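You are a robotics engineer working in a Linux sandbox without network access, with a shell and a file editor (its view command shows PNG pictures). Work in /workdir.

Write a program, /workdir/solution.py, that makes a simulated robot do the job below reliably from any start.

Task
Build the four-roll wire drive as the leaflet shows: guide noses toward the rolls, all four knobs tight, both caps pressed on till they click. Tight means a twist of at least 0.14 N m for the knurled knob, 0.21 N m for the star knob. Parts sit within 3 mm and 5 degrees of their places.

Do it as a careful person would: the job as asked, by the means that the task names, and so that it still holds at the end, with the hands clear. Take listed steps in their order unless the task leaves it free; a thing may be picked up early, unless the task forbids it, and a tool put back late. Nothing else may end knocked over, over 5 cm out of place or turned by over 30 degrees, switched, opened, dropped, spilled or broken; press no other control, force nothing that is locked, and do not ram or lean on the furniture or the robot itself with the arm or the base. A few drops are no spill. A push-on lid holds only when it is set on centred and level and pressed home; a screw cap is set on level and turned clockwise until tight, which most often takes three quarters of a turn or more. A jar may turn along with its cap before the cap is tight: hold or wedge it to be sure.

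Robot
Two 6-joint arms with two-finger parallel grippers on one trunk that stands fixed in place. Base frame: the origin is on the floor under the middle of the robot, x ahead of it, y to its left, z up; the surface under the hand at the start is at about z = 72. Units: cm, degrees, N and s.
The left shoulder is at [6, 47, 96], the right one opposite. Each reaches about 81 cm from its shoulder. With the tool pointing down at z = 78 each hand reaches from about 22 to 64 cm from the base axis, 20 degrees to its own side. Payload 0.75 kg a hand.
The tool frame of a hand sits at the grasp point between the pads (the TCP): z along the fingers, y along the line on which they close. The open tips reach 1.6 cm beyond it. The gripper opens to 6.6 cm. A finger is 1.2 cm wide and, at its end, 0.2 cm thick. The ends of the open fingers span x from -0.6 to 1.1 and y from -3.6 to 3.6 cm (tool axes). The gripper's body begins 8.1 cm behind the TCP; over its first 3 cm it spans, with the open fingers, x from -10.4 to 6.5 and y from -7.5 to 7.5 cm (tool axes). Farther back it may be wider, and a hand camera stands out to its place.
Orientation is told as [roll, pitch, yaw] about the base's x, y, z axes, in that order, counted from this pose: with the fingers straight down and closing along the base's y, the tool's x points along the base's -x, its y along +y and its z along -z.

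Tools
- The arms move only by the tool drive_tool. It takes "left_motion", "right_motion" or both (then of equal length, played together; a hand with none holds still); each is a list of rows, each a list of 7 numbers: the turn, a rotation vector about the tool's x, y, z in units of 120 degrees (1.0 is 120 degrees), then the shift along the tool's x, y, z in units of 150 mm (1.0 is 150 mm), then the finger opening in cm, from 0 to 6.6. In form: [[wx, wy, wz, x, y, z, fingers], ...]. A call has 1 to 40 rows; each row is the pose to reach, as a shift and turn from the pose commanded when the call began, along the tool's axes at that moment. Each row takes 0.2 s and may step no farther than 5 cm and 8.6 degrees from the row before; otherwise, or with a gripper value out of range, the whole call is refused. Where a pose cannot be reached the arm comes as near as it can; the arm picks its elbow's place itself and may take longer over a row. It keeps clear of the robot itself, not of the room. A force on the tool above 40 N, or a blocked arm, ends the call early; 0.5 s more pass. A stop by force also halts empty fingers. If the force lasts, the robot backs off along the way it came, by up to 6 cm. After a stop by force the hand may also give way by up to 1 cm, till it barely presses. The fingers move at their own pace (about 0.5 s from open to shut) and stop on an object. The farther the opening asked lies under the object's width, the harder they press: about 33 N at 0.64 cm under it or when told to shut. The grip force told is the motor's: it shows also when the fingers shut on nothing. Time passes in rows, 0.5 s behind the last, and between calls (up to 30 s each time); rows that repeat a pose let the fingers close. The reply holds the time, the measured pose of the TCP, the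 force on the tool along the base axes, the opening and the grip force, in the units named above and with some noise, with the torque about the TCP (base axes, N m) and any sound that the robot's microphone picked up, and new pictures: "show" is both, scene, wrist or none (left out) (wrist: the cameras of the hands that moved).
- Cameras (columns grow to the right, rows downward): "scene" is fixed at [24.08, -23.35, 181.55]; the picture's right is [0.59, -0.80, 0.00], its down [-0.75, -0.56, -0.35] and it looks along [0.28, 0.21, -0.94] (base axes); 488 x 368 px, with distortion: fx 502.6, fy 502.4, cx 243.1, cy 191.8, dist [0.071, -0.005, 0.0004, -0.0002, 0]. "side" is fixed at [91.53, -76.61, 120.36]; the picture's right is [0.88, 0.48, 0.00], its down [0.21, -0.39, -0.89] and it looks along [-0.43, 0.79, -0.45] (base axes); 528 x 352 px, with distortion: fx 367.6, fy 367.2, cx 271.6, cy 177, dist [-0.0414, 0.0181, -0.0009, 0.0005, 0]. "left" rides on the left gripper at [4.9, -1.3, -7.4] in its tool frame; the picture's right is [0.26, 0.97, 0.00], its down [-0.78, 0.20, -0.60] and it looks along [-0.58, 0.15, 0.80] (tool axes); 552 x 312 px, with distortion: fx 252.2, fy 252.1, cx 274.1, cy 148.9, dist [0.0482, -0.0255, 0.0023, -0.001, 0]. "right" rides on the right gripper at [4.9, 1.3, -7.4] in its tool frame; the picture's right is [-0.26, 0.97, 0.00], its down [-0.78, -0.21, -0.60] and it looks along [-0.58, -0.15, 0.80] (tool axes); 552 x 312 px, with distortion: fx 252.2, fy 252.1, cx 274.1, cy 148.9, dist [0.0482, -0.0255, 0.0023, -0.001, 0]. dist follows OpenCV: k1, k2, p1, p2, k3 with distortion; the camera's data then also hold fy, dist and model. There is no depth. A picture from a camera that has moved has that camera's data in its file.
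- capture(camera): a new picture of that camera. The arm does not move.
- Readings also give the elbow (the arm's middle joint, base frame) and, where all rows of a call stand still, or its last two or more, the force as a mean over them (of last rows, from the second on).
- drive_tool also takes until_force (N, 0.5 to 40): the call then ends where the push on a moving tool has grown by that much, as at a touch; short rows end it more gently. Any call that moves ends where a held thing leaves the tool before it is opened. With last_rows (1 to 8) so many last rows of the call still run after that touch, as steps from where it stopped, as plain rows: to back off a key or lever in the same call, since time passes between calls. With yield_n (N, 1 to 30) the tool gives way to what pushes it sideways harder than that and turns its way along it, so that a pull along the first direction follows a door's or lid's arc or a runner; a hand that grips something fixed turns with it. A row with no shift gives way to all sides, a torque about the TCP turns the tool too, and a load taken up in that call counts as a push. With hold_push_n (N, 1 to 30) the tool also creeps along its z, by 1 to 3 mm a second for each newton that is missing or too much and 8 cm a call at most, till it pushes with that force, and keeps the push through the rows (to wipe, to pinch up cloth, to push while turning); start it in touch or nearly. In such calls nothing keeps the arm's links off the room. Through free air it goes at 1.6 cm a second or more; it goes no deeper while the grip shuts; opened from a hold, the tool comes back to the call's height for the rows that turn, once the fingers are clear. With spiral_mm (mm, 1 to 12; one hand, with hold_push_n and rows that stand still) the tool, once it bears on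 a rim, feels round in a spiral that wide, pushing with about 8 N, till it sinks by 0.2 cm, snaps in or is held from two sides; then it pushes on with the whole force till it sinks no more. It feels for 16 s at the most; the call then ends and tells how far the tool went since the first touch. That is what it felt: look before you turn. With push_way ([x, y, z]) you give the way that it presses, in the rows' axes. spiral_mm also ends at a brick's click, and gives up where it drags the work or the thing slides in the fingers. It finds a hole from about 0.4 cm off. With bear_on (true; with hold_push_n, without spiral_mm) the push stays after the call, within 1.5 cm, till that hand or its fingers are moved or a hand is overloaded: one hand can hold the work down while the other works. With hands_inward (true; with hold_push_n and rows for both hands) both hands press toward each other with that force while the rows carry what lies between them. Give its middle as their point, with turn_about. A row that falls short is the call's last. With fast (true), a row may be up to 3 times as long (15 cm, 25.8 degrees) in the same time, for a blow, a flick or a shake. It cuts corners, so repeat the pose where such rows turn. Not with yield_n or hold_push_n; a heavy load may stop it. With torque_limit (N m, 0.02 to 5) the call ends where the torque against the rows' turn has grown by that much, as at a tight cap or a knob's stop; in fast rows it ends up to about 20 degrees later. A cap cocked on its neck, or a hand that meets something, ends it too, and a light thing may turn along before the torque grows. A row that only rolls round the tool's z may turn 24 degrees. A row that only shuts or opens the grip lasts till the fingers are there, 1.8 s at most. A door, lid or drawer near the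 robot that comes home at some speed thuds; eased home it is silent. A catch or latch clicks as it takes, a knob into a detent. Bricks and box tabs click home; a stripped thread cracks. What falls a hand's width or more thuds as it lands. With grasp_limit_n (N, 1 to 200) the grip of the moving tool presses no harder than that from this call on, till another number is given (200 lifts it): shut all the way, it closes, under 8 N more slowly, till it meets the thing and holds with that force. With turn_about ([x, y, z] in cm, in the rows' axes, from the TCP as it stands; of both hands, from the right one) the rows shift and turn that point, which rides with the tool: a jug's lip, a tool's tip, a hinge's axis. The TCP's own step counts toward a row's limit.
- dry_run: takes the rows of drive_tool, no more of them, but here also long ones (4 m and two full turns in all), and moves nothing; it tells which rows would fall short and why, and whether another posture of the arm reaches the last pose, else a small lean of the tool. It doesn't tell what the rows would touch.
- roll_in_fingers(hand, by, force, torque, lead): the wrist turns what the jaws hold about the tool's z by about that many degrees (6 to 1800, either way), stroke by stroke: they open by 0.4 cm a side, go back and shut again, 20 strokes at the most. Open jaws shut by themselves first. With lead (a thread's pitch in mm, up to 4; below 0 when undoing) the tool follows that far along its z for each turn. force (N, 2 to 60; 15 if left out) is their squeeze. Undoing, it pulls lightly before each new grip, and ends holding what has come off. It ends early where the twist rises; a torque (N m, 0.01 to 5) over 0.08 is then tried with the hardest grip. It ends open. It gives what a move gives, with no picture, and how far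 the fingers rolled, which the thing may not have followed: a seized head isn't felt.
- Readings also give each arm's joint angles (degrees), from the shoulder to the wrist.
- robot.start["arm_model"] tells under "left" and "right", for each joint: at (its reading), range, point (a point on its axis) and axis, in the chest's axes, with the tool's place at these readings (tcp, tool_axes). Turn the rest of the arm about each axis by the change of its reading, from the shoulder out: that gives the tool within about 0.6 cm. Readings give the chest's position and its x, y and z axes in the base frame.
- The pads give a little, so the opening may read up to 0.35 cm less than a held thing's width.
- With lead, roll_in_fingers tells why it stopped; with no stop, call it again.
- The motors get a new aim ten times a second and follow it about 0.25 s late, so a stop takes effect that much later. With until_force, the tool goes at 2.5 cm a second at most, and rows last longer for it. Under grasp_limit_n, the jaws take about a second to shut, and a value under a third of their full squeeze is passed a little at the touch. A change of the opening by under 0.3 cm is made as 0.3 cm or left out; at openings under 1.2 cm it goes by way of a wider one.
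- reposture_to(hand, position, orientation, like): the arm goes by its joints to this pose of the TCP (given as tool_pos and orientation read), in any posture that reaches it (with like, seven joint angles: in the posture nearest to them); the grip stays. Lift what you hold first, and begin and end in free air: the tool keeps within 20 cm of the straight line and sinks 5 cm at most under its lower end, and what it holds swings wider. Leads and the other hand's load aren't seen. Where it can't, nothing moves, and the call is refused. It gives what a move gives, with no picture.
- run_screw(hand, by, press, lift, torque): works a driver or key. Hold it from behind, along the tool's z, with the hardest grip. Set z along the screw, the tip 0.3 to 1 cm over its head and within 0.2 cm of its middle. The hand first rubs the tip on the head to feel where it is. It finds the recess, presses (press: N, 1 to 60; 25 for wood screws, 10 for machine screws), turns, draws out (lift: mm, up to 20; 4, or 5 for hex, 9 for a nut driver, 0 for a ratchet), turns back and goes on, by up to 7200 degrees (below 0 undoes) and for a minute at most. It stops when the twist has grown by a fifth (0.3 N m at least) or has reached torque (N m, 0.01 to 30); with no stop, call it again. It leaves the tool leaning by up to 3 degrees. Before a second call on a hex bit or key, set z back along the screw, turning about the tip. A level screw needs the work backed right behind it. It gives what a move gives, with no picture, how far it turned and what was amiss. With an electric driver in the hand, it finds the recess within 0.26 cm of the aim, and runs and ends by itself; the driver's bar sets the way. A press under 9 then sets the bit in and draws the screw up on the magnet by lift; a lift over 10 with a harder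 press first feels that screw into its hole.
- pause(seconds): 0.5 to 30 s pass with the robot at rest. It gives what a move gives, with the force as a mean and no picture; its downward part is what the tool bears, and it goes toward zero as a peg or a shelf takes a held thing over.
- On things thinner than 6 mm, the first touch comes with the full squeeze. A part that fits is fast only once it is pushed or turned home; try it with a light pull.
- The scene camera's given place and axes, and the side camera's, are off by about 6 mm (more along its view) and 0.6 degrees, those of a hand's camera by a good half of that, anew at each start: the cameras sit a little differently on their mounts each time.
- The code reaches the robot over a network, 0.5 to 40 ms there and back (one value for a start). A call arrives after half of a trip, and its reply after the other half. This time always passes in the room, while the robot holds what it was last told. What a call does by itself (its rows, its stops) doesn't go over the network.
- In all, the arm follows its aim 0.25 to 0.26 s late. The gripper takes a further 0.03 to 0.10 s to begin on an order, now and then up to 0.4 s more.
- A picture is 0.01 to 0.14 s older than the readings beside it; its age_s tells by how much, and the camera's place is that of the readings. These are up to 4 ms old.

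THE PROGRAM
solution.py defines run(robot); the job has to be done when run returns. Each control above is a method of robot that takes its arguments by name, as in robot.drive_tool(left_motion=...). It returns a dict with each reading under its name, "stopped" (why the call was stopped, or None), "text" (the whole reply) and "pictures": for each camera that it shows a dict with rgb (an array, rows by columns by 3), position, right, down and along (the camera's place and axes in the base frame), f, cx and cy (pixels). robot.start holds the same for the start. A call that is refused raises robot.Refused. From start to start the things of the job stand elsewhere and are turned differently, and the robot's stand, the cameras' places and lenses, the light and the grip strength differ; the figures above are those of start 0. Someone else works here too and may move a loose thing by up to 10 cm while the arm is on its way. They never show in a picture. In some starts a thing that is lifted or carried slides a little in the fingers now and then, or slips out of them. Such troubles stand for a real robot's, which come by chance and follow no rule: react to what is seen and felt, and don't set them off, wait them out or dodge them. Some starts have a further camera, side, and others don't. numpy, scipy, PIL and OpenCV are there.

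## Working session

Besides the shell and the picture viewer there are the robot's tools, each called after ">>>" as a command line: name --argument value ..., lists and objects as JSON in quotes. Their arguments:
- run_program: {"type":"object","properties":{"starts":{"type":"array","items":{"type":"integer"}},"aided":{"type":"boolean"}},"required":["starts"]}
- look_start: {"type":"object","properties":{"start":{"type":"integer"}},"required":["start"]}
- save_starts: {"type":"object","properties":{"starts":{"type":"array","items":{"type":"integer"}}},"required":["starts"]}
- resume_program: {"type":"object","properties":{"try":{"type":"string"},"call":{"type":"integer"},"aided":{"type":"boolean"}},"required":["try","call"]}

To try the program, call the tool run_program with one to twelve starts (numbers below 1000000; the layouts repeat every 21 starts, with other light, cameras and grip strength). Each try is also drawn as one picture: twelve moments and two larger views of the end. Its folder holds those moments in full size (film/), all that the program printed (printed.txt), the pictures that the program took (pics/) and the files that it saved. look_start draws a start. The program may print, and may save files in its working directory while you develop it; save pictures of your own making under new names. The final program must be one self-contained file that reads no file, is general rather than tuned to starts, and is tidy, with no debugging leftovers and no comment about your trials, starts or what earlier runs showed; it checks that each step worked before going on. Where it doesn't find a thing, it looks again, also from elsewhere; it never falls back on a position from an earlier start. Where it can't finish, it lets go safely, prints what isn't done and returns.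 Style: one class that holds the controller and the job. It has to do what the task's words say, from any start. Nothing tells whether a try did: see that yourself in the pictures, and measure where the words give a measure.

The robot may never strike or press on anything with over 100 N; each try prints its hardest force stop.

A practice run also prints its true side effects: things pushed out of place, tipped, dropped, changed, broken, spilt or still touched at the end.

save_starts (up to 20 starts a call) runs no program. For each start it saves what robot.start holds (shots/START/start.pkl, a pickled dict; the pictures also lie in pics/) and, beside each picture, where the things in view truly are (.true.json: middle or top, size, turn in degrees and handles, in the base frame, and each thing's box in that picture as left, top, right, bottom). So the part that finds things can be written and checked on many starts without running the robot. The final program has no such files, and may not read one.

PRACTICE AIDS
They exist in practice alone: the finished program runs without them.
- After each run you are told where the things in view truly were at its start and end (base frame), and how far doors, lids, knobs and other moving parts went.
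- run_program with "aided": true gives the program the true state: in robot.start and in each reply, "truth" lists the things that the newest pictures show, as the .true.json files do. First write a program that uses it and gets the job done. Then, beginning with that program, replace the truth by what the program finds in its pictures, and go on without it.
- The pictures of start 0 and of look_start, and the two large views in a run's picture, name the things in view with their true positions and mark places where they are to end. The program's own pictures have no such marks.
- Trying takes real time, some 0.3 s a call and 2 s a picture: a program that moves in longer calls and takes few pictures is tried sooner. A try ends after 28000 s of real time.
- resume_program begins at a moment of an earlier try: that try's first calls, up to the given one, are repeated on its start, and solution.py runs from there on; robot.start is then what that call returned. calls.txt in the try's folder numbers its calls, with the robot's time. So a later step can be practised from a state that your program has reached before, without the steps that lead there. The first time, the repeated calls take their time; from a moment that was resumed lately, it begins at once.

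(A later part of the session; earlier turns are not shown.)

```bash
cd /workdir; cat src/a_geom.py src/c_shape.py
```

```text
"""Builds the four-roll wire drive with two soft arms and their hand cameras."""
import time
from types import SimpleNamespace

import cv2
import numpy as np
from scipy.optimize import least_squares
from scipy.spatial import ConvexHull
from scipy.spatial.distance import cdist
from scipy.spatial.transform import Rotation

DEG = np.pi / 180
UP = np.array([0, 0, 1.])
DOWN_AXES = np.diag([-1., 1, -1])
LINK_TO_TOOL = np.array([[0, 0, 1.], [0, 1, 0], [-1, 0, 0]])
TABLE = 72.


# ---------------------------------------------------------------- poses and arm kinematics

def about(axis, angle):
    """Rotation about the x, y or z axis (0, 1, 2)."""
    i, j = (axis + 1) % 3, (axis + 2) % 3
    R = np.eye(3)
    R[i, i] = R[j, j] = np.cos(angle)
    R[j, i] = np.sin(angle)
    R[i, j] = -R[j, i]
    return R


def pose(p=(0, 0, 0), R=None):
    T = np.eye(4)
    T[:3, 3] = p
    if R is not None:
        T[:3, :3] = R
    return T


def flat(x, y, z, yaw=0.):
    return pose((x, y, z), about(2, yaw))


def inv(T):
    return pose(-T[:3, :3].T @ T[:3, 3], T[:3, :3].T)


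def apply(T, X):
    return np.asarray(X, float) @ T[:3, :3].T + T[:3, 3]


def lifted(T, dz):
    return pose((0, 0, dz)) @ T


def step(d):
    """Pose of a six-vector: shift and rotation vector."""
    return pose(d[:3], Rotation.from_rotvec(d[3:]).as_matrix())


def gap(A, B):
    """Six-vector from pose A to pose B, in A's axes."""
    D = inv(A) @ B
    return np.r_[D[:3, 3], Rotation.from_matrix(D[:3, :3]).as_rotvec()]


def blend(A, B, t):
    return A @ step(gap(A, B) * t)


def yaw_of(T):
    return np.arctan2(T[1, 0] - T[0, 1], T[0, 0] + T[1, 1])


def wrap(angle, period=2 * np.pi):
    return (angle + period / 2) % period - period / 2


def hand_axes(heading, tilt):
    """Tool axes with the fingers closing level and leaning forward along the heading."""
    return about(2, heading) @ about(1, -tilt) @ DOWN_AXES


def heading_of(tool):
    return np.arctan2(-tool[0, 1], tool[1, 1])


def forward(arm, q, jacobian=False):
    """Tool pose for waist, shoulder, elbow, forearm roll, wrist pitch and tool roll."""
    R, p, axes, points = np.eye(3), arm.shoulder, [], []
    for axis, angle, length in zip((2, 1, 1, 0, 1, 0), q, arm.links):
        axes.append(R[:, axis])
        points.append(p)
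        R = R @ about(axis, angle)
        p = p + R[:, 0] * length
    T = pose(p, R @ LINK_TO_TOOL)
    if not jacobian:
        return T
    return T, np.vstack([np.cross(axes, p - np.array(points)).T, np.transpose(axes)])


def inverse(arm, T):
    """Elbow-up joint angles for a tool pose; out of reach, the elbow comes out straight."""
    _, upper, fore, _, _, hand = arm.links
    d = T[:3, 3] - hand * T[:3, 2] - arm.shoulder
    D = np.linalg.norm(d)
    waist = np.arctan2(d[1], d[0])
    elbow = np.arccos(np.clip((D * D - upper ** 2 - fore ** 2) / (2 * upper * fore), -1, 1))
    shoulder = -np.arcsin(d[2] / D) - np.arctan2(fore * np.sin(elbow), upper + fore * np.cos(elbow))
    M = (about(2, waist) @ about(1, shoulder + elbow)).T @ T[:3, :3] @ LINK_TO_TOOL.T
    return np.array([waist, shoulder, elbow, np.arctan2(M[1, 0], -M[2, 0]),
                     np.arccos(np.clip(M[0, 0], -1, 1)), np.arctan2(M[0, 1], M[0, 2])])


def tool_at(arm, q):
    """Where the tool truly is at the joint readings q."""
    return pose(arm.shift) @ forward(arm, q + arm.offset)


def joints_for(arm, T):
    """Joint readings at which the tool truly is at the pose T."""
    return inverse(arm, pose(-arm.shift) @ T) - arm.offset


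def reach_margin(q):
    """Degrees that the joints keep from their limits and from the wrist's singularity."""
    _, shoulder, elbow, roll, pitch, twist = q / DEG
    return min(-9.5 - shoulder, (elbow - 8) / 2, (pitch - 12) / 2, (120 - pitch) / 2, 150 - elbow,
               (150 - abs(roll)) / 4, (170 - abs(twist)) / 4)


def read_pose(reply, name):
    R = Rotation.from_euler('xyz', reply[name + '_orientation'], degrees=True).as_matrix()
    return pose(reply[name + '_tool_pos'], R @ DOWN_AXES)


def ease(n):
    t = np.arange(1, n + 1) / n
    return t * t * (3 - 2 * t)


def glide_in(n):
    """Even steps from 0 to 1, with the first and the last at half their length."""
    return np.minimum((np.arange(n) + .5) / (n - 1), 1)


# ---------------------------------------------------------------- shapes
# Plate frame: on its top face at the middle pocket, x away from the robot. A part's frame lies at the
# middle of its underside (under the axle for a pressure arm), turned like the plate when assembled.
# A block is an upright box with rounded corners: x, y, half length, half width, radius, bottom, top.

PLATE_HEIGHT = 5.42
PLATE_OUTLINE = rectangle(9.44, 10.44, x=2.01)
POCKETS = (8., 0., -8.)
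LANES = (3.6, -3.6)
MOTOR_X, SHAFT_X, AXLE_X, PIN_X, STUD_X = -3.744, -2., 2.06, 5.62, 8.82
POSTS = [(x, y, r, z0, z1) for y in LANES for x, r, z0, z1 in (
    (SHAFT_X, .5, 0, 2.22), (SHAFT_X, .27, 2.22, 3.13), (PIN_X, .3, 0, 1.36), (STUD_X, .35, 0, 2.1))]
FACES = ((0, -1), (1, -1), (0, 1), (1, 1))


def disc(r, z0, z1, x=0., y=0.):
    return x, y, 0, 0, r, z0, z1


PLATE_BLOCKS = ([(2, 0, 9.5, 10.5, 0, -PLATE_HEIGHT, 0), (2, 0, 9.5, 11.5, 0, -PLATE_HEIGHT, .2 - PLATE_HEIGHT),
                 disc(.47, 0, 1.4, MOTOR_X)] + [(0, y, .92, 1.44, 0, 0, .5) for y in POCKETS]
                + [disc(r, z0, z1, x, y) for x, y, r, z0, z1 in POSTS])
LEAFLET_BLOCK, LEAFLET_LEAN = (6, 0, 6, 21.3, 0, 0, 30), 30 * DEG
GUIDES = ('inlet', 'middle', 'outlet')
NOSE = {'inlet': -1, 'middle': 0, 'outlet': 1}
GUIDE_BLOCK = (0, 0, .6, 1.1, 0, 0, 2.6)


def kind(blocks, width, low, period, entry):
    """width: across the grip; low: how far above the underside the fingertips stay; period: of its symmetry;
    entry: how far above its seat it first meets its post or pocket."""
    return SimpleNamespace(blocks=blocks, width=width, low=low, period=period * DEG, entry=entry,
                           height=max(block[6] for block in blocks))


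KINDS = {
    'inlet': kind([GUIDE_BLOCK, (0, -1.6, 0, .5, .35, 1.2, 2.)], 1.2, 1., 360, .5),
    'middle': kind([GUIDE_BLOCK], 1.2, 1., 180, .5),
    'outlet': kind([GUIDE_BLOCK, (0, 1.6, 0, .5, .35, 1.2, 2.)], 1.2, 1., 360, .5),
    'pinion': kind([disc(1.8, 0, 1.)], 3.5, .2, 60, 1.4),
    'gear': kind([disc(2.2, 0, 1.)], 4.3, .2, 0, 3.13),
    'drive': kind([disc(2., 0, 1.2)], 4., .25, 0, 2.13),
    'knurl': kind([disc(1.3, 0, 1.4)], 2.6, .3, 0, .93),
    'arm': kind([(3.44, 0, 4.55, 1.1, 0, 0, 1.), disc(.5, 1., 2.1), disc(.35, 2.1, 3.)], 1., 1.2, 360, 2.1),
    'star': kind([disc(1.65, .9, 2.), disc(.95, 0, .9)], 3.2, .8, 0, 1.1),
    'press': kind([disc(2., 0, 1.2)], 4., .25, 0, 2.),
    'cap': kind([disc(.9, 0, 1.4)], 1.8, .3, 0, .8)}

NAMES = {'inlet': 'inlet guide', 'middle': 'middle guide', 'outlet': 'outlet guide', 'pinion': 'motor pinion',
         'gear': 'drive gear', 'drive': 'drive roll', 'knurl': 'knurled knob', 'arm': 'pressure arm',
         'star': 'star knob', 'press': 'pressure roll', 'cap': 'axle cap'}

# Knobs: the height at which one rests on its thread, the pitch, and the twist to which it is tightened.
THREADS = {'knurl': (.68, .1, .25), 'star': (.8, .125, .32)}
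QUICK_TURNS = 5.2

# The leaflet's steps in their order: the part and its place on the plate.
STEPS = ([(name, (0, y, 0)) for name, y in zip(GUIDES, POCKETS)] + [('pinion', (MOTOR_X, 0, 0))]
         + [(name, (x, y, z)) for name, x, z in (
             ('gear', SHAFT_X, 0), ('drive', SHAFT_X, 1.), ('knurl', SHAFT_X, 2.2), ('arm', AXLE_X, 0),
             ('star', STUD_X, 1.), ('press', AXLE_X, 1.), ('cap', AXLE_X, 2.2)) for y in LANES])


def block_planes(block, T, grow=0.):
    x, y, a, b, r, z0, z1 = block
    outline = rectangle(a + r, b + r, x, y) if a + b else circle(r, 12, x, y)
    return prism(outline, z0, z1, -grow) @ inv(T)


def middle_of(name):
    return np.array([*KINDS[name].blocks[0][:2], 0.])


def turned(name, T, angle):
    """A part's pose after a turn about its middle."""
    return T @ flat(*middle_of(name), angle) @ pose(-middle_of(name))


def distance(X, block):
    """Signed distance of points from a block."""
    x, y, a, b, r, z0, z1 = block
    u, v = np.abs(X[..., 0] - x) - a, np.abs(X[..., 1] - y) - b
    side = np.hypot(u.clip(0), v.clip(0)) + np.minimum(np.maximum(u, v), 0) - r
    over = np.maximum(z0 - X[..., 2], X[..., 2] - z1)
    return np.hypot(side.clip(0), over.clip(0)) + np.minimum(np.maximum(side, over), 0)


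PLATE_SOLIDS = ([prism(PLATE_OUTLINE, -.92, -.11), prism(circle(.47, 6, MOTOR_X), 0, 1.336, .02)]
                + [prism(circle(r, 16, x, y), z0, z1, .02) for x, y, r, z0, z1 in POSTS]
                + [prism(wall, 0, .51, .04) for y in POCKETS for sign in (-1, 1)
                   for wall in (rectangle(.142, 1.44, sign * .782, y), rectangle(.925, .152, 0, y + sign * 1.288))])


def plate_model(eye):
    E = []
    for i, (axis, sign) in enumerate(FACES):
        a, b = PLATE_OUTLINE[i - 1], PLATE_OUTLINE[i]
        z = -.875 if (eye[axis] - a[axis]) * sign > 0 else -.09
        E.append(line((*a, z), (*b, z), 14))
    for y in POCKETS:
        outer, inner = rectangle(.925, 1.44, y=y), rectangle(.64, 1.135, y=y)
        for i, (axis, sign) in enumerate(FACES):
            facing = (eye[axis] - outer[i, axis]) * sign / np.linalg.norm(eye - (0, y, 0))
            if abs(facing) > .25:
                wall = outer if facing > 0 else inner
                E += [line((*wall[i - 1], z), (*wall[i], z), 4 - i % 2, dark) for z, dark in ((0, UP), (.51, -UP))]
    for x, y, r, z0, z1 in POSTS:
        near, plain = np.arctan2(eye[1] - y, eye[0] - x), int(x != STUD_X)
        E.append(flanks(r, z0, z1, 4, eye, x, y))
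        if z0 == 0:
            E.append(arc(r, 0, 3, near, 1, x, y, up=plain))
        E.append(arc(r, z1 - .03, 3, near, 1, x, y, up=-1) if r > .4 else
                 arc(r - .07, z1, 3, near + np.pi, .9, x, y, up=plain))
    foot, top = circle(.47, 6, MOTOR_X), circle(.345, 6, MOTOR_X)
    for i in range(6):
        E += [line((*foot[i - 1], 0), (*foot[i], 0), 1), line((*top[i - 1], 1.39), (*top[i], 1.39), 1),
              line((*foot[i], 0), (*foot[i], 1.29), 3)]
    return np.vstack(E), PLATE_SOLIDS


def box_edges(eye, outline, z0, z1, counts):
    facing = [(eye[axis] - outline[i, axis]) * sign / np.linalg.norm(eye - (*outline[i], z1))
              for i, (axis, sign) in enumerate(FACES)]
    E = []
    for i in range(4):
        E.append(line((*outline[i - 1], z1), (*outline[i], z1), counts[i % 2]))
        if facing[i] > .12:
            E.append(line((*outline[i - 1], z0), (*outline[i], z0), counts[i % 2]))
        if max(facing[i], facing[(i + 1) % 4]) > .12:
            E.append(line((*outline[i], z0), (*outline[i], z1), counts[2]))
    return E


def polygon(outline, z, n=1, inward=0):
    return np.vstack([line((*a, z), (*b, z), n, (*(-inward * (a + b)), 0))
                      for a, b in zip(np.roll(outline, 1, 0), outline)])


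def part_edges(name, eye):
    near, solids = np.arctan2(eye[1], eye[0]), []
    if name in ('pinion', 'gear'):
        r, bore = (1.8, polygon(circle(.478, 6), .97, 4, 1)) if name == 'pinion' else (2.2, arc(.517, .97, 24, out=-1))
        E = [bore, flanks(r + .08, 0, .97, 5, eye)]
        if np.linalg.norm(eye) > 14:  # from here on the teeth blur into a rim
            E += [arc(r, .97, 20, near + np.pi, 1.5), arc(r, 0, 16, near, 1.3)]
    elif name == 'drive':
        E = [arc(.517, 1.19, 20, out=-1), arc(1.677, 1.19, 32, out=-1), arc(1.935, 1.19, 24),
             arc(2.01, .04, 12, near, 1.3), flanks(2., 0, 1.19, 4, eye)]
    elif name == 'press':
        E = [arc(.517, 1.17, 24, out=-1), arc(1.94, 1.17, 36), arc(1.99, .02, 10, near, 1.2),
             flanks(1.95, 0, 1.17, 3, eye)]
    elif name == 'knurl':
        E = [arc(.312, 1.38, 16, out=-1), arc(1.21, 1.38, 28), arc(1.25, 0, 12, near, 1.2),
             flanks(1.3, 0, 1.38, 4, eye)]
    elif name == 'cap':
        E = [arc(.897, 1.22, 12, near, 1.6), arc(.897, 1.22, 8, near + np.pi, 1.2), arc(.895, .01, 12, near, 1.3),
             flanks(.895, 0, 1.22, 5, eye)]
    elif name == 'star':
        lobes = circle(1, 48) * (1.579 + .115 * np.cos(np.arange(48) * np.pi / 4))[:, None]
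        under = polygon(lobes, .9)
        E = [arc(.387, 2., 14, out=-1), arc(.56, 2., 20, out=1), polygon(lobes, 1.91), arc(.936, 0, 6, near, 1),
             under[under[:, :2] @ (np.cos(near), np.sin(near)) > .5]]
        solids = [prism(circle(1.48), .9, 1.8, .1)]
    elif name == 'arm':
        E = box_edges(eye, rectangle(4.53, 1.085, 3.44), 0, .99, (4, 12, 1))
        E += [arc(.345, .99, 12, x=PIN_X - AXLE_X, out=-1), arc(.446, .99, 12, x=STUD_X - AXLE_X, out=-1),
              flanks(.49, .99, 2.09, 4, eye), arc(.49, .99, 6, near, 1.2), flanks(.354, 2.09, 2.84, 3, eye),
              arc(.284, 2.94, 4, near + np.pi, 1)]
        solids = [prism(circle(.49), .99, 2.09), prism(circle(.354), 2.09, 2.94)]
    else:
        outline, nose = rectangle(.59, 1.1), NOSE[name]
        E, solids = box_edges(eye, outline, .01, 2.55, (7, 4, 7)), [prism(outline, 0, 2.55, .05)]
        end = np.sign(eye[1])
        if end != nose and abs(eye[1]) - 1.1 > .4 * np.linalg.norm(eye) and np.linalg.norm(eye) < 14:
            E.append(arc(.1, 1.1 * end, 8, y=1.6, out=-1)[:, [0, 2, 1, 3, 5, 4, 6, 8, 7]])  # the wire's hole
        if nose:
            across = np.cross((0, 1, 0), eye - (0, 0, 1.6))
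            across /= np.linalg.norm(across)
            E += [line((0, nose * 1.1, 1.6) + side * .5 * across, (0, nose * 2.4, 1.6) + side * .21 * across, 6)
                  for side in (-1, 1)]
    return np.vstack(E), solids


def part_model(name):
    return lambda eye: part_edges(name, eye)


# Cross-sections of a finger along the tool's z: z, far x, near x, inner y, outer y (from the pad's plane).
FINGER = np.array([[1.6, -.19, .77, 0, .32], [-1.7, -1.33, 1.47, .28, 1.64],
                   [-4.3, -2.7, 2.9, .5, 3.2], [-8., -2.9, 2.9, .5, 4.2]])


def finger_model(opening):
    E = []
    for side in (-1, 1):
        for a, b, n, dark in (((-.189, -.005, 1.6), (-1.915, .454, -3.4), 14, (1, 1, 0)),
                              ((-.189, -.005, 1.6), (.772, -.005, 1.6), 6, (0, 1, 0)),
                              ((.772, .339, 1.6), (1.468, 1.642, -1.7), 14, (-1, -1, 0))):
            a, b = np.add([a, b], (0, opening / 2, 0)) * (1, side, 1)
            E.append(line(a, b, n, np.multiply(dark, (1, side, 1))))
    return lambda eye: (np.vstack(E), [])


def finger_hulls(opening, grow=0.):
    """Corner points of the convex pieces of both fingers, in the tool frame."""
    return [np.array([(x, side * (opening / 2 + y), z + grow) for z, far, near, inner, outer in FINGER[i:i + 2]
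                      for x in (far - grow, near + grow) for y in (inner + .1 - grow, outer + grow)])
            for side in (-1, 1) for i in range(2)]


def hand_points(opening, side):
    """Points on the fingers and on the gripper's body, in the tool frame, and the margin that each wants."""
    fingers = []
    for z in (1.6, 1.2, .7, .1, -.7, -1.7, -3, -4.3, -6):
        far, near, inner, outer = (np.interp(-z, -FINGER[:, 0], column) for column in FINGER[:, 1:].T)
        fingers += [(x, s * (opening / 2 + y), z) for x in np.linspace(far, near, 4) for y in (inner, outer)
                    for s in (-1, 1)]
    body = [np.stack(np.meshgrid(*ticks), -1).reshape(-1, 3) for ticks in (
        ((-3, 0, 3), np.linspace(-7.5, 7.5, 9), (-8.1, -11)),
        ((-10.4, -8, -5.5), (-2.5, 0, 2.5), (-8.1, -11)),
        ((3.8, 6.5), np.array([-1.5, 0, 1.5]) - 1.3 * side, (-6.7, -8.5, -11)),
        ((-3.5, 3.5), (-3.5, 0, 3.5), (-14, -18, -22)))]
    points = np.vstack([fingers, *body])
    return points, np.interp(-points[:, 2], (-1.6, 8), (0, .5))


def grasp(name, heading, tilt):
    """Tool pose in a part's frame that holds it at the fingertips, whose lowest corner lies near its axis,
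    and the width between the pads. A guide may also be taken from end to end."""
    R, behind = hand_axes(heading, tilt), np.interp(tilt / DEG, (0, 15, 30, 48), (.48, .25, .05, -.15))
    corner = np.array([-behind * np.cos(heading), -behind * np.sin(heading), KINDS[name].low])
    width = KINDS[name].width
    if name in GUIDES and abs(np.cos(heading)) > .7:
        corner[1] += .65 * NOSE[name]
        width = 2.2 + 1.3 * abs(NOSE[name])
    return pose(corner - R @ (FINGER[0, 2], 0, FINGER[0, 0]), R), width
```

```bash
cd /workdir; cat src/b_vis.py src/d_spot.py
```

```text
# ---------------------------------------------------------------- pictures and edge fitting
# An edge model is an array of rows: a point, the edge's direction, and the way to its darker side.

def make_view(picture, T=None):
    if T is None:
        u, _, v = np.linalg.svd(np.transpose([picture['right'], picture['down'], picture['along']]))
        T = pose(picture['position'], u @ v)
    rgb = np.asarray(picture['rgb'], np.float32)
    return SimpleNamespace(
        T=T, rgb=rgb, light=cv2.GaussianBlur((rgb / 255) ** 2.2, (0, 0), .6), size=np.array(rgb.shape[1::-1]),
        focal=np.array([picture['f'], picture.get('fy', picture['f'])]),
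        centre=np.array([picture['cx'], picture['cy']]),
        dist=np.array(picture.get('dist', [0] * 5), float), blockers=[], free=np.ones(rgb.shape[:2], bool))


def project(view, X):
    Y = (np.asarray(X, float) - view.T[:3, 3]) @ view.T[:3, :3]
    z = np.maximum(Y[..., 2], .05)
    x, y, k = Y[..., 0] / z, Y[..., 1] / z, view.dist
    r = np.minimum(x * x + y * y, 2.2)
    d = 1 + r * (k[0] + r * (k[1] + r * k[4]))
    return np.stack([x * d + 2 * k[2] * x * y + k[3] * (r + 2 * x * x),
                     y * d + 2 * k[3] * x * y + k[2] * (r + 2 * y * y)], -1) * view.focal + view.centre


def rays(view, pixels):
    K = np.array([[view.focal[0], 0, view.centre[0]], [0, view.focal[1], view.centre[1]], [0, 0, 1]])
    n = cv2.undistortPoints(np.array(pixels, float).reshape(-1, 1, 2), K, view.dist).reshape(-1, 2)
    d = np.c_[n, np.ones(len(n))] @ view.T[:3, :3].T
    return d / np.linalg.norm(d, axis=1)[:, None]


def sample(image, pixels, how=cv2.INTER_CUBIC):
    m = pixels.astype(np.float32)
    return cv2.remap(image, m[..., 0], m[..., 1], how, borderMode=cv2.BORDER_REPLICATE)


def in_frame(view, X, margin=3):
    u = project(view, X)
    ahead = (X - view.T[:3, 3]) @ view.T[:3, 2] > 1
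    return ahead & (u > margin).all(-1) & (u < view.size - 1 - margin).all(-1)


def hidden(X, eye, solids):
    """Which points lie behind one of the convex solids (rows of outward planes) as seen from the eye."""
    out = np.zeros(len(X), bool)
    for S in solids:
        a, b = (eye - X) @ S[:, :3].T, -S[:, 3] - X @ S[:, :3].T
        t = b / np.where(np.abs(a) < 1e-9, 1e-9, a)
        out |= np.maximum(np.where(a < 0, t, -1).max(1), 0) < np.minimum(np.where(a >= 0, t, 2).min(1), 1)
    return out


def circle(r, n=16, x=0., y=0., start=0.):
    a = start + np.arange(n) * 2 * np.pi / n
    return np.c_[x + r * np.cos(a), y + r * np.sin(a)]


def rectangle(a, b, x=0., y=0.):
    return np.array([[x - a, y - b], [x + a, y - b], [x + a, y + b], [x - a, y + b]])


def prism(outline, z0, z1, shrink=.03):
    e = np.roll(outline, -1, 0) - outline
    n = np.c_[e[:, 1], -e[:, 0]] / np.linalg.norm(e, axis=1)[:, None]
    sides = np.c_[n, np.zeros(len(n)), shrink - (n * outline).sum(1)]
    return np.vstack([sides, [0, 0, 1, shrink - z1], [0, 0, -1, z0 + shrink]])


def line(a, b, n, dark=(0, 0, 0)):
    a, b = np.array(a, float), np.array(b, float)
    t = (.1 + .8 * (np.arange(n) + .5) / n)[:, None]
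    return np.c_[a + (b - a) * t, np.tile(np.r_[(b - a) / np.linalg.norm(b - a), dark], (n, 1))]


def arc(r, z, n, middle=0., half=np.pi, x=0., y=0., out=0, up=0):
    a = middle + half * (2 * (np.arange(n) + .5) / n - 1)
    c, s, o = np.cos(a), np.sin(a), np.ones(n)
    return np.c_[x + r * c, y + r * s, z * o, -s, c, 0 * o, out * c, out * s, up * o]


def flanks(r, z0, z1, n, eye, x=0., y=0., out=0):
    """The two outlines of an upright cylinder."""
    a = np.arctan2(eye[1] - y, eye[0] - x)
    h = np.arccos(min(1, r / np.hypot(eye[0] - x, eye[1] - y)))
    ways = [np.array([np.cos(b), np.sin(b), 0]) for b in (a - h, a + h)]
    return np.vstack([line((x, y, z0) + r * w, (x, y, z1) + r * w, n, out * w) for w in ways])


def visible_edges(view, model, T):
    """Model edges that the view can see, in the model's frame."""
    eye = apply(inv(T), view.T[:3, 3])
    E, solids = model(eye)
    X = apply(T, E[:, :3])
    return E[in_frame(view, X) & ~hidden(E[:, :3], eye, solids) & ~hidden(X, view.T[:3, 3], view.blockers)]


def edge_pixels(view, E, T):
    u = project(view, apply(T, E[:, :3]))
    t = project(view, apply(T, E[:, :3] + .01 * E[:, 3:6])) - u
    t /= np.linalg.norm(t, axis=1)[:, None] + 1e-12
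    return u, t, np.c_[t[:, 1], -t[:, 0]]


def match_edges(view, E, T, reach):
    """For each model edge: the nearest picture edge across it, the normal, and whether there is one."""
    u, t, n = edge_pixels(view, E, T)
    s = np.arange(-reach - 1, reach + 1.01, .5)
    P = sum(sample(view.light, u[:, None] + n[:, None] * s[:, None] + t[:, None] * k) for k in (-1, 0, 1)) / 3
    d, s = P[:, 2:] - P[:, :-2], s[1:-1]
    g = np.linalg.norm(d, axis=2)
    contrast = (g / (np.linalg.norm(P[:, 1:-1], axis=2) + .04))[:, 1:-1]
    darker = ((project(view, apply(T, E[:, :3] + .01 * E[:, 6:9])) - u) * n).sum(1)
    peak = (g[:, 1:-1] >= g[:, 2:]) & (g[:, 1:-1] > g[:, :-2]) & (contrast > .026)
    peak &= d[:, 1:-1].sum(2) * np.sign(darker)[:, None] <= 0
    score = np.where(peak, np.sqrt(contrast) * np.exp(-.5 * (s[1:-1] / (.6 * reach)) ** 2), 0)
    i, k, found = score.argmax(1) + 1, np.arange(len(u)), score.max(1) > 0
    a, b, c = g[k, i - 1], g[k, i], g[k, i + 1]
    offset = s[i] + .25 * (a - c) / np.minimum(a - 2 * b + c, -1e-9)
    return u + n * (offset * found)[:, None], n, found


def fit_pose(views, model, T, sigma, reaches=(4, 3, 2), prior=None):
    """Pose that puts a model's edges on those of the pictures. The prior's spread is given along the model's axes,
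    or as a matrix whose columns are its independent errors."""
    prior, weight = T if prior is None else prior, np.linalg.inv(np.diag(sigma) if np.ndim(sigma) == 1 else sigma)
    nudges = [step(k * 1e-4) for k in np.eye(6)]
    fit = SimpleNamespace(T=T, share=0., count=0, rows=np.zeros((1, 7)))
    for reach in reaches:
        matches = [(v, E, *match_edges(v, E, T, reach))
                   for v in views for E in [visible_edges(v, model, T)] if len(E)]
        if not matches:
            return fit
        found = np.hstack([m[4] for m in matches])
        blur = np.hstack([14 / ((apply(T, E[:, :3]) - v.T[:3, 3]) @ v.T[:3, 2]) for v, E, *_ in matches]).clip(1)
        for _ in range(3):
            across = [np.hstack([((project(v, apply(M, E[:, :3])) - u) * n).sum(1) for v, E, u, n, _ in matches])
                      for M in [T] + [T @ N for N in nudges]]
            e, J = -across[0], (np.array(across[1:]) - across[0]).T / 1e-4
            w = np.sqrt(found / (1 + (e / blur / (.25 * reach)) ** 2)) / (.5 * blur)
            A = np.vstack([J * w[:, None], weight])
            d = np.linalg.lstsq(A, np.r_[e * w, weight @ gap(T, prior)], rcond=None)[0]
            T, e = T @ step(d), e - J @ d
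    good = np.split(found & (np.abs(e) < .9 * blur), np.cumsum([len(m[1]) for m in matches])[:-1])
    return SimpleNamespace(T=T, share=min((g.sum() + 1) / (len(g) + 2) for g in good), count=len(e),
                           rows=np.c_[J, e] * w[:, None])


def edge_field(view):
    """Edge directions of a picture as doubled angles, weighted by a saturating strength."""
    if not hasattr(view, 'field'):
        image = cv2.GaussianBlur(view.rgb, (0, 0), 1.)
        scale = 8 * (np.linalg.norm(image, axis=2, keepdims=True) + 40)
        gx, gy = cv2.Sobel(image, cv2.CV_32F, 1, 0) / scale, cv2.Sobel(image, cv2.CV_32F, 0, 1) / scale
        xx, xy, yy = (gx * gx).sum(2), (gx * gy).sum(2), (gy * gy).sum(2)
        m = np.sqrt(xx + yy) + 1e-6
        view.field = np.dstack([xx - yy, 2 * xy]) * (view.free / (m + .02) / m)[..., None].astype(np.float32)
    return view.field


def best_shift(view, E, T, reach):
    """Picture shift that lays most model edges on picture edges, and its score."""
    u, _, n = edge_pixels(view, E, T)
    field = np.pad(edge_field(view), ((reach, reach), (reach, reach), (0, 0)))
    w = 2 * reach + 1
    score = np.zeros((w, w), np.float32)
    for (x, y), (nx, ny) in zip(np.round(u).astype(int), n):
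        score += field[y:y + w, x:x + w] @ np.float32([nx * nx - ny * ny, 2 * nx * ny])
    row, column = np.unravel_index(score.argmax(), score.shape)
    return np.array([column, row]) - reach, score.max() / (len(u) + 10)


def search_pose(view, model, guesses, reach):
    """The guessed poses, each swung about the camera onto the picture's edges, best first."""
    eye, ranked = view.T[:3, 3], []
    for T in guesses:
        E = visible_edges(view, model, T)
        if len(E) >= 10:
            shift, score = best_shift(view, E, T, reach)
            u = project(view, apply(T, E[:, :3])).mean(0)
            swing = step(np.r_[eye, np.cross(*rays(view, [u, u + shift]))]) @ pose(-eye)
            ranked.append((score, swing @ T))
    return [T for _, T in sorted(ranked, key=lambda entry: -entry[0])]


def best_fit(fits):
    return max(fits, key=lambda fit: fit.share, default=SimpleNamespace(T=np.eye(4), share=0., count=0))


def condense(fit, errors):
    """A fit as seven-column rows [A | b] with cost |A d - b|, loosened by the model's own errors (columns)."""
    rows = np.linalg.qr(fit.rows, mode='r')[:6]
    A = rows[:, :6] @ errors
    return np.linalg.solve(np.linalg.cholesky(np.eye(len(rows)) + A @ A.T), rows)


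def spread(shift, turn):
    return np.r_[np.broadcast_to(shift, 3), np.broadcast_to(turn, 3) * DEG]


# ---------------------------------------------------------------- colours and silhouettes
# A tone is a colour relative to the table around it: redness, blueness and brightness, as logarithms.

TONES = {'inlet': (-.04, .1, .35), 'middle': (-.59, -.28, -.5), 'outlet': (.17, -.62, -.75),
         'pinion': (.23, -.74, -.55), 'gear': (-.04, .14, -.75), 'drive': (1., -.01, -.48), 'knurl': (.11, -1.02, -.15),
         'arm': (-.6, .6, -.35), 'star': (-.01, .07, -.8), 'press': (-.05, .11, .25), 'cap': (.44, -.38, -.2)}
TONE_SPREAD = np.array([.12, .22, .3])
FAMILIES = (('inlet', 'press'), ('gear', 'star'), ('outlet', 'pinion', 'knurl', 'cap'), ('middle',), ('drive',), ('arm',))


def corners(block):
    x, y, a, b, r, z0, z1 = block
    outline = rectangle(a + r, b + r, x, y) if a + b else circle(r, 20, x, y)
    return np.array([(*point, z) for point in outline for z in (z0, z1)])


def paint(view, hulls):
    """Mask of the pixels that convex bodies cover; each is given by its corner points."""
    mask = np.zeros(view.rgb.shape[:2], np.uint8)
    for hull in hulls:
        if ((hull - view.T[:3, 3]) @ view.T[:3, 2]).min() > .3:
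            cv2.fillConvexPoly(mask, cv2.convexHull((project(view, hull) * 8).astype(np.int32)), 1, shift=3)
    return mask > 0


def silhouette(view, blocks, T):
    return paint(view, [apply(T, corners(block)) for block in blocks])


def grown(mask, pixels):
    return cv2.dilate(np.uint8(mask), cv2.getStructuringElement(cv2.MORPH_ELLIPSE, (2 * pixels + 1,) * 2)) > 0


def on_level(view, pixels, z):
    way, eye = rays(view, pixels), view.T[:3, 3]
    return eye + way * ((z - eye[2]) / np.minimum(way[:, 2], -.01))[:, None]


def read_tones(view):
    """Give a view the tone of each pixel, the open pixels over the table, and those that are not table."""
    image = np.log(cv2.GaussianBlur(view.rgb, (0, 0), .8) + 6)
    tone = np.dstack([image[..., 0] - image[..., 1], image[..., 2] - image[..., 1], image.mean(2)])
    small, size = tone[::4, ::4], tuple(map(int, view.size))
    X = on_level(view, np.stack(np.meshgrid(*[np.arange(0, n, 4) for n in size]), -1), TABLE)
    x, y = X[:, :2].T.reshape(2, *small.shape[:2])
    covered = hidden(X, view.T[:3, 3], view.blockers).reshape(x.shape) | (x < 20) | (x > 84) | (np.abs(y) > 62)
    view.open = view.free & ~grown(cv2.resize(np.float32(covered), size) > .5, 3)
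    bare = view.open[::4, ::4] & (x > 26) & (x < 72) & (np.abs(y) < 50)
    table = np.median(small[bare] if bare.any() else small.reshape(-1, 3), 0)
    for sigma, slack in ((12, (.06, .1, .5)), (5, (.03, .05, .15))):
        w = np.float32(bare & (np.abs(small - table) < slack).all(2))[..., None]
        table = (cv2.GaussianBlur(small * w, (0, 0), sigma) + .01 * table) / (cv2.GaussianBlur(w, (0, 0), sigma)[..., None] + .01)
    view.tone = tone - cv2.resize(np.float32(table), size)
    red, blue, bright = view.tone.transpose(2, 0, 1)
    view.thing = view.open & ((blue > .055) | (blue < -.3) | (np.abs(red) > .2) | ((bright < -.55) & (blue > -.02)))


def patches(view):
    """Patches of one family of colours: the family, the middle pixel and the area in square centimetres."""
    misfit = [np.min([np.linalg.norm((view.tone - TONES[name]) / TONE_SPREAD, axis=2) for name in family], 0)
              for family in FAMILIES]
    nearest = np.argmin(misfit, 0)
    for i, family in enumerate(FAMILIES):
        mask = cv2.morphologyEx(np.uint8(view.thing & (nearest == i)), cv2.MORPH_OPEN, np.ones((4, 4), np.uint8))
        _, _, stats, middles = cv2.connectedComponentsWithStats(mask)
        for pixels, middle in zip(stats[1:, 4], middles[1:]):
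            way = on_level(view, middle, TABLE + 1)[0] - view.T[:3, 3]
            yield family, middle, pixels * (way @ view.T[:3, 2]) ** 3 / np.linalg.norm(way) / view.focal.prod()


def likeness(view, name, T):
    """How well a part at a pose explains the picture (0 to 1), and the share of it that is in open view."""
    body = silhouette(view, KINDS[name].blocks, T)
    seen, ring = body & view.open, grown(body, 5) & ~grown(body, 1) & view.open
    if seen.sum() < 20 or not ring.any():
        return 0., 0.
    misfit = np.linalg.norm((view.tone[seen] - TONES[name]) / TONE_SPREAD, axis=1)
    colour = np.exp(-np.percentile(misfit, 25) ** 2 / 8)
    whole = in_frame(view, apply(T, np.vstack([corners(block) for block in KINDS[name].blocks]))).mean()
    return colour * view.thing[seen].mean() ** 2 * (1 - view.thing[ring].mean()) ** 2, whole * seen.sum() / body.sum()


def spot_parts(view):
    """The parts that stand on the table in a view with tones: score, kind and pose."""
    found = []
    for family, middle, area in patches(view):
        options = []
        for name in family:
            shape, model = KINDS[name], part_model(name)
            inner = np.mean(corners(shape.blocks[0]), 0) + (0, .2 * NOSE.get(name, 0), 0)
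            place = on_level(view, middle, TABLE + inner[2])[0]
            guesses = [pose(place) @ flat(0, 0, 0, turn) @ pose(-inner)
                       for turn in np.arange(0, shape.period if shape.period > 2 else .1, 12 * DEG)]
            way = place - view.T[:3, 3]
            full = silhouette(view, shape.blocks, guesses[0]).sum() * (way @ view.T[:3, 2]) ** 3 / np.linalg.norm(way)
            if not .25 < area * view.focal.prod() / (full + 1) < 1.7:
                continue
            starts = [flat(*on_level(view, project(view, T[:3, 3]), TABLE)[0], yaw_of(T))
                      for T in search_pose(view, model, guesses, 14 if name == 'arm' else 7)[:3]]
            for T in starts + [turned(name, T, np.pi) for T in starts if shape.period > 4]:
                fit = fit_pose([view], model, T, spread((1, 1, .05), (.3, .3, 8)), (4, 2))
                like, seen = likeness(view, name, fit.T)
                options.append((like * seen * fit.share, name, flat(*fit.T[:2, 3], TABLE, yaw_of(fit.T))))
        if options:
            found.append(max(options, key=lambda option: option[0]))
    return found


def find_leaflet(views):
    """Pose of the leaning leaflet: the plane on which the views agree, and its stretch with the most print."""
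    details = [np.tanh(8 * (cv2.GaussianBlur(grey, (0, 0), 1.5) - cv2.GaussianBlur(grey, (0, 0), 4)))
               for view in views for grey in [np.log(view.rgb.mean(2) + 8)]]
    y, z = np.meshgrid(np.arange(-50, 50, .5), np.arange(2, 18, .5))

    def agreement(x, yaw):
        T = flat(x, 0, TABLE, yaw * DEG) @ pose(R=about(1, LEAFLET_LEAN))
        X = apply(T, np.dstack([0 * y, y, z]))
        seen = np.array([in_frame(v, X) * sample(np.float32(v.free), project(v, X), cv2.INTER_NEAREST) for v in views])
        g, n = seen * [sample(d, project(v, X), cv2.INTER_LINEAR) for d, v in zip(details, views)], seen.sum(0)
        columns = ((g.sum(0) ** 2 - (g * g).sum(0)) / np.maximum(n * (n - 1), 6)).mean(0)
        stretches = np.convolve(columns, np.ones(85) / 85, 'same')
        return stretches.max(), x, yaw, T @ pose((0, y[0, stretches.argmax()], 0))

    best = max(agreement(x, yaw) for x in range(64, 82) for yaw in range(-15, 16, 5))
    best = max(agreement(best[1] + x, best[2] + yaw) for x in (-.5, 0, .5) for yaw in (-3, -1.5, 0, 1.5, 3))
    say('leaflet', best[:3], best[3][:2, 3])
    return best[3] if best[0] > .06 else None
```

```bash
cd /workdir; cat src/f_plan.py src/x_dev.py mk.py dev.py vw.py; cat exp4.py full.py
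```

```text
    # ------------------------------------------------------------ choosing grasps

    def obstacles(self, subject=None):
        things = [(self.plate, PLATE_BLOCKS)] + [(p.T, KINDS[p.kind].blocks) for p in self.parts if p is not subject]
        if self.leaflet is not None:
            things.append((self.leaflet, [LEAFLET_BLOCK]))
        return [(inv(T), blocks) for T, blocks in things]

    @staticmethod
    def clearance(arm, tools, opening, obstacles):
        """Room around the hand at each tool pose. What lies right under the fingertips counts less."""
        points, margins = hand_points(opening, arm.side)
        X = np.array([apply(T, points) for T in tools]) + .4 * UP
        room = X[..., 2] - TABLE
        for frame, blocks in obstacles:
            Y = apply(frame, X)
            for block in blocks:
                near = distance(Y[:, 0], block) < 16
                room[near] = np.minimum(room[near], distance(Y[near], block))
        return (room - margins).min(1)

    def rate(self, arm, tools, opening, obstacles, lift=5.):
        """Merit of tool poses: 1 with ample room and reach, below 0 where there is none."""
        joints = [joints_for(arm, T) for T in tools]
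        reach = np.array([min(reach_margin(q), reach_margin(joints_for(arm, lifted(T, lift))))
                          for q, T in zip(joints, tools)])
        merit = np.minimum((reach - 2) / 5, 1)
        good = np.flatnonzero(merit > -.5)
        if len(good):
            room = self.clearance(arm, [tools[i] for i in good], opening, obstacles)
            merit[good] = np.minimum(merit[good], (room + .1) / .55)
        return merit - .04 * np.abs(np.array(joints)[:, 3])

    def stances(self, arm, name, T, tilt, spare, obstacles, skews=(0,)):
        """For each way to hold a part that stands at T: the best merit, the tool pose and the grip's width."""
        period, best = round(KINDS[name].period / DEG) or 10, {}
        T = T if KINDS[name].period else flat(*T[:3, 3])
        for skew in skews:
            frame = T @ flat(0, 0, 0, skew * DEG)
            holds = [(heading % period, *grasp(name, heading * DEG, tilt))
                     for heading in range(0, 360, 90 if name in GUIDES else 10)
                     if abs(wrap(heading * DEG + yaw_of(frame) - self.bearing(arm, T[:3, 3]))) < 105 * DEG]
            for width in {hold[2] for hold in holds}:
                ways, tools = zip(*[(way, frame @ hold) for way, hold, its_width in holds if its_width == width])
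                merits = self.rate(arm, tools, width + spare + .04 * abs(skew), obstacles)
                for way, tool, merit in zip(ways, tools, merits - .2 * (width != KINDS[name].width) - .015 * abs(skew)):
                    if merit > best.get(way, (-9,))[0]:
                        best[way] = merit, tool, width, skew
        return best

    def plan_move(self, part, goal, arms=None):
        """The best arm and grasp for one pick and place. On the way to the table a guide may be taken askew."""
        obstacles, best, name = self.obstacles(part), SimpleNamespace(merit=-9), part.kind
        skews = (0, -12, 12, -24, 24) if name in GUIDES and goal[2, 3] < TABLE + 1 else (0,)
        for arm in arms or self.arms:
            for tilt in np.arange(0, 55, 6) * DEG:
                puts = self.stances(arm, name, goal, tilt, .5, obstacles)
                if max([put[0] for put in puts.values()], default=-9) + .1 <= max(best.merit, -.5):
                    continue
                picks = self.stances(arm, name, part.T, tilt, .8, obstacles, skews)
                for way in picks.keys() & puts.keys():
                    merits = picks[way][0], puts[way][0]
                    merit = min(merits) + .1 * max(merits) - .25 * abs(tilt - 12 * DEG)
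                    if merit > best.merit:
                        _, tool, width, skew = picks[way]
                        best = SimpleNamespace(merit=merit, part=part, arm=arm, goal=goal, pick=tool, width=width,
                                               skew=skew * DEG)
        return best

    def free_spots(self, part):
        """Places on the table between the robot and the plate with room for a part and the fingers."""
        spots = np.array([(x, y, TABLE) for x in np.arange(31, 46, 2.) for y in np.arange(-20, 21, 2.)])
        room = np.min([distance(apply(frame, spots + .1 * UP), block)
                       for frame, blocks in self.obstacles(part) for block in blocks], 0)
        return spots[room > (9 if part.kind == 'arm' else 5)]

    def plan_relay(self, part, goal):
        """First leg of a move in two legs, by way of a free place on the table."""
        home, spots, options = part.T, self.free_spots(part), []
        turns = range(-180, 180, 30) if KINDS[part.kind].period > 2 else (0, 20, 40) if KINDS[part.kind].period else (0,)
        for y in (0, -8, 8):
            spot = spots[np.linalg.norm(spots[:, :2] - (38, y), axis=1).argmin()]
            for turn in turns:
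                part.T = flat(*spot, turn * DEG)
                options.append((self.plan_move(part, goal).merit, part.T))
        part.T, best = home, SimpleNamespace(merit=-9)
        for onward, T in sorted(options, key=lambda option: -option[0]):
            if onward > best.merit + .05:
                plan = self.plan_move(part, T)
                plan.merit = min(plan.merit, onward)
                best = max(best, plan, key=lambda p: p.merit)
        return best

    def plan_leg(self, name, goal):
        """The next pick and place that brings a part of this kind to the goal, or nearer to it."""
        loose = [part for part in self.parts if part.kind == name and not part.placed]
        plan = max((self.plan_move(part, goal) for part in loose), key=lambda p: p.merit)
        if plan.merit < .3:
            relay = max((self.plan_relay(part, goal) for part in loose), key=lambda p: p.merit)
            if relay.merit > plan.merit + .15:
                plan = relay
        if plan.merit < -.3:
            raise RuntimeError('no hand can get at it')
        return plan

    def best_seat(self, arm, goals):
        """Among the goals and their like by symmetry, the one that the hand best reaches with its part."""
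        period = KINDS[arm.part.kind].period or 10 * DEG
        seats = [goal @ flat(0, 0, 0, turn) for goal in goals for turn in np.arange(0, 2 * np.pi - .01, period)]
        merits = self.rate(arm, [seat @ inv(arm.held) for seat in seats], arm.width + .5, self.obstacles(arm.part))
        say('seat merit %.2f' % merits.max())
        return seats[merits.argmax()] if merits.max() > -.45 else None

    def plan_strokes(self, part):
        """Arm, tilt and the headings between which the hand can turn a knob on its seat the farthest."""
        obstacles, axis, best = self.obstacles(part), pose(part.T[:3, 3]), SimpleNamespace(worth=-9)
        for arm in self.arms:
            headings = self.bearing(arm, axis[:3, 3]) + np.arange(-90, 91, 4) * DEG
            for tilt in np.arange(0, 55, 6) * DEG:
                tools = [axis @ grasp(part.kind, heading, tilt)[0] for heading in headings]
                good = np.r_[0, self.rate(arm, tools, KINDS[part.kind].width + 1, obstacles, 1.) > .1, 0]
                for first, last in np.flatnonzero(np.diff(good)).reshape(-1, 2):
                    middle, half = (headings[first] + headings[last - 1]) / 2, min((last - 1 - first) * 2, 55) * DEG
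                    if half - .15 * tilt > best.worth:
                        best = SimpleNamespace(worth=half - .15 * tilt, arm=arm, tilt=tilt, middle=middle, half=half)
        return best


import os, pickle, base64, zlib
np.set_printoptions(precision=2,suppress=True,linewidth=220,floatmode='fixed')
def say(*a):
    if 'TAP' in globals():
        with open('say.txt','a') as f: print('[%d %.0fs]'%(len(TAP.log)-1,TAP.W.reply['time']),*a,file=f)
    else: print(*a)
def extra(W): return [l for l in W.reply['text'].split('\n') if not l.startswith(('left_','right_','time','chest','truth')) and 'joints allow' not in l]
def truth_near(W,T): return [(t['name'][:7],t['centre'],t['yaw'],t['tilt']) for t in W.reply.get('truth',[]) if np.hypot(*(t['centre'][:2]-T[:2,3]))<4.5 and abs(t['foot_top_z'][0]-T[2,3]-.4)<.9]
KIND={'motor pinion':'pinion','inlet wire guide':'inlet','middle wire guide':'middle','outlet wire guide':'outlet','drive gear':'gear','drive roll':'drive','pressure arm':'arm','pressure roll':'press','knurled knob':'knurl','star knob':'star','axle cap':'cap'}
def truepose(t):
    k=KIND[t['name']];T=flat(*t['centre'][:2],t['foot_top_z'][0],(t['yaw']+90)*DEG)
    return T@pose({'inlet':(0,.65,0),'outlet':(0,-.65,0),'arm':(-3.45,0,0)}.get(k,(0,0,0)))
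def sh(T): return np.r_[T[:3,3],Rotation.from_matrix(T[:3,:3]).as_euler('xyz',degrees=True)]
class Tap:
    def __init__(s,robot): s._r=robot;s.start=robot.start;s.Refused=robot.Refused;s.log=[('old',{},{},None)]*globals().get('CALL0',0)+[('start',{},robot.start,None)];s.W=None;s.truth={};s.states={}
    def __getattr__(s,name):
        f=getattr(s._r,name)
        def call(**k):
            W=s.W
            if s.log[-1][2].get('pictures') or name=='capture' or k.get('show'): s.states.setdefault(len(s.log)-1,s.state())
            o=f(**k);slim=dict(o,text='\n'.join(extra(SimpleNamespace(reply=o))),pictures={c:{a:b for a,b in p.items() if a!='rgb'} for c,p in (o.get('pictures') or {}).items()})
            for c,p in (o.get('pictures') or {}).items(): os.makedirs('my',exist_ok=True);cv2.imwrite(f'my/{len(s.log):03d}_{c}.png',np.uint8(p['rgb'])[...,::-1])
            if 'truth' in o: slim['truth']=pickle.dumps(o['truth'])
            s.log.append((name,{a:np.float32(b) if 'motion' in a else b for a,b in k.items()},slim,dict(cal=W.calibration.copy(),parts=[(p.kind,p.T.copy()) for p in W.parts],held=[a.part and (a.part.kind,a.held.copy()) for a in W.arms],cmd=[a.command.copy() for a in W.arms],way=[a.way.copy() for a in W.arms],note=getattr(W,'stage',''))))
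            if 'heard' in o.get('text',''): say('HEARD',[l for l in o['text'].split('\n') if 'heard' in l])
            if o.get('stopped') or 'out of reach' in o.get('text','') : say('STOPPED',o.get('stopped'),[l for l in o['text'].split('\n') if 'reach' in l])
            return o
        return call
    def state(s): return pickle.dumps({k:v for k,v in vars(s.W).items() if k not in ('robot','reply','trace')})
    def mark(s,label=''):
        s.states[len(s.log)-1]=s.state();print('== mark',len(s.log)-1,label,'t',s.W.reply['time'])
    def save(s): pickle.dump(s.log,open('log.pkl','wb'));pickle.dump(s.states,open('states.pkl','wb'))
def begin(robot,state=None):
    R=globals()['TAP']=Tap(robot)
    if state is None: W=WireDrive(R)
    else:
        W=WireDrive.__new__(WireDrive);vars(W).update(pickle.loads(zlib.decompress(base64.b64decode(state))));W.robot=R;W.reply=robot.start;W.trace=[]
    R.W=W;return R,W
def run(robot):
    R,W=begin(robot,globals().get('STATE'))
    try: experiment(R,W)
    except Exception:
        import traceback;print(traceback.format_exc())
    R.mark('end');R.save()
def experiment(R,W): W.build()
import sys,glob,pickle,base64,zlib
# mk.py experiment.py [run call]
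s=''.join(open(f).read() for f in sorted(glob.glob('src/[a-x]_*.py')))+'\n'+open(sys.argv[1]).read()
if len(sys.argv)>2:
    st=pickle.load(open(f'runs/{sys.argv[2]}/states.pkl','rb'));s+='\nSTATE=%r\n'%base64.b64encode(zlib.compress(st[int(sys.argv[3])])).decode()+'CALL0=%s\n'%sys.argv[-1]
open('solution.py','w').write(s);compile(s,'solution.py','exec')
import glob
open('/workdir/tmp/all.py','w').write(''.join(open(f).read() for f in sorted(glob.glob('/workdir/src/[a-x]_*.py'))))
exec(compile(open('/workdir/tmp/all.py').read(),'/workdir/tmp/all.py','exec'))
from view import *
def restore(run,call=None):
    st=pickle.load(open(f'/workdir/runs/{run}/states.pkl','rb'));W=WireDrive.__new__(WireDrive);vars(W).update(pickle.loads(st[max(st) if call is None else call]));W.trace=[];return W
def getview(W,L,i,name=None):
    o=L[i][2];name=name or [k for k in o['pictures'] if k in('left','right')][0];a=getattr(W,name)
    j=i
    while name+'_width' not in L[j][2]: j-=1
    if 'rgb' not in o['pictures'][name]: o=dict(o,pictures={name:dict(o['pictures'][name],rgb=cv2.imread(f'/workdir/runs/{L[0][1]["run"]}/my/{i:03d}_{name}.png')[...,::-1])})
    a.width=L[j][2][name+'_width'];a.part=None;return W.look(a,o['pictures'][name])
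def draw(v,items,s=3,crop=None):
    im=cv2.resize(v.rgb.astype(np.uint8),None,fx=s,fy=s,interpolation=cv2.INTER_CUBIC)
    for model,T,col in items:
        E=visible_edges(v,model,T)
        if not len(E): continue
        u,t,n=edge_pixels(v,E,T)
        for a,b in zip(u,t):
            a=(a+.5)*s-.5;cv2.line(im,tuple(((a-b*2)*16).astype(int).tolist()),tuple(((a+b*2)*16).astype(int).tolist()),col,1,cv2.LINE_AA,4)
    if crop is not None:
        c=(project(v,crop[0])*s).astype(int);r=crop[1];im=np.pad(im,((r,r),(r,r),(0,0)));c=np.clip(c,0,v.size*s).astype(int);im=im[c[1]:c[1]+2*r,c[0]:c[0]+2*r]
    return np.ascontiguousarray(im[::-1,::-1])
def grid(ims,cols,out='/workdir/tmp/a.png',labels=None):
    ims=[im.copy() for im in ims]
    for i,im in enumerate(ims):
        if labels: cv2.putText(im,str(labels[i]),(5,20),0,.6,(255,255,0),2)
    while len(ims)%cols: ims.append(ims[0]*0)
    cv2.imwrite(out,np.vstack([np.hstack(ims[i:i+cols]) for i in range(0,len(ims),cols)])[...,::-1])
def at_call(run,L,i):
    """state as it was right after the picture call i, before evaluation as far as logged"""
    st=pickle.load(open(f'/workdir/runs/{run}/states.pkl','rb'));W=WireDrive.__new__(WireDrive);vars(W).update(pickle.loads(st[max(k for k in st if k<i)]));W.reply={}
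    for a in W.arms:
        j=i
        while a.name+'_width' not in L[j][2]: j-=1
        a.q=inverse(a,read_pose(L[j][2],a.name));a.width=L[j][2][a.name+'_width']
        if a.part: a.part.T=W.tool(a)@a.held
    return W
def pic(L,i):
    o=L[i][2];name=[k for k in o['pictures'] if k in('left','right')][0];p=o['pictures'][name]
    return name,p if 'rgb' in p else dict(p,rgb=cv2.imread(f'/workdir/runs/{L[0][1]["run"]}/my/{i:03d}_{name}.png')[...,::-1])
def views_at(W,L,calls): return [W.look(getattr(W,n),p) for n,p in (pic(L,i) for i in calls)]
import sys
from dev import *
# vw.py run calls... : wrist pictures with the models as the program believed them
def state_at(run,i):
    st=pickle.load(open(f'runs/{run}/states.pkl','rb'));ks=[k for k in st if k>=i] or [max(st)];return restore(run,min(ks))
if __name__=='__main__':
    run=sys.argv[1];L=loadlog(run);ims=[];lab=[];plain='-p' in sys.argv;A=[a for a in sys.argv[2:] if a[0]!='-']
    calls=[i for a in A for i in (range(int(a.split(':')[0]),min(len(L),int(a.split(':')[1])+1)) if ':' in a else [int(a)])]
    calls=[i for i in calls if any(k in (L[i][2].get('pictures') or {}) for k in('left','right'))]
    for i in calls:
        W=state_at(run,i);W.set_calibration(L[i][3]['cal']);v=getview(W,L,i);j=min(i+1,len(L)-1)
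        items=[] if plain else [(part_model(k),T,(0,255,255)) for k,T in L[j][3]['parts']]+[(plate_model,W.plate,(0,255,0))]
        if L[j][3].get('held') and not plain: k,H=L[j][3]['held'][v.arm.side<0] or (None,None);items+=[(part_model(k),v.tool@H,(255,0,255))] if k else []
        z=3 if '-z' in sys.argv else 2
        ims.append(draw(v,items,z,(apply(v.tool,(0,0,1.5)),240)) if '-f' not in sys.argv else draw(v,items,1.15));lab.append(f"{i} {L[i][3]['note']}")
    grid(ims,4 if '-f' not in sys.argv else 3,labels=lab)
def experiment(R,W):
    print(W.set_up());W.stage='survey';W.survey()
    T0=W.plate@inv(flat(54,5.5 if W.plate[1,3]>0 else -4.5,77.42))
    for t in R.start['truth']:
        k=KIND[t['name']];T=T0@truepose(t);ps=[p for p in W.parts if p.kind==k]
        if not ps: print('MISSING',k);continue
        p=min(ps,key=lambda p:np.linalg.norm(p.T[:2,3]-T[:2,3]));e=np.linalg.norm(p.T[:2,3]-T[:2,3]);a=wrap(yaw_of(p.T)-yaw_of(T),KINDS[k].period)/DEG if KINDS[k].period>2 else 0
        if e>.6 or abs(a)>5: print('OFF',k,e,a)
    print(len(W.parts))
```

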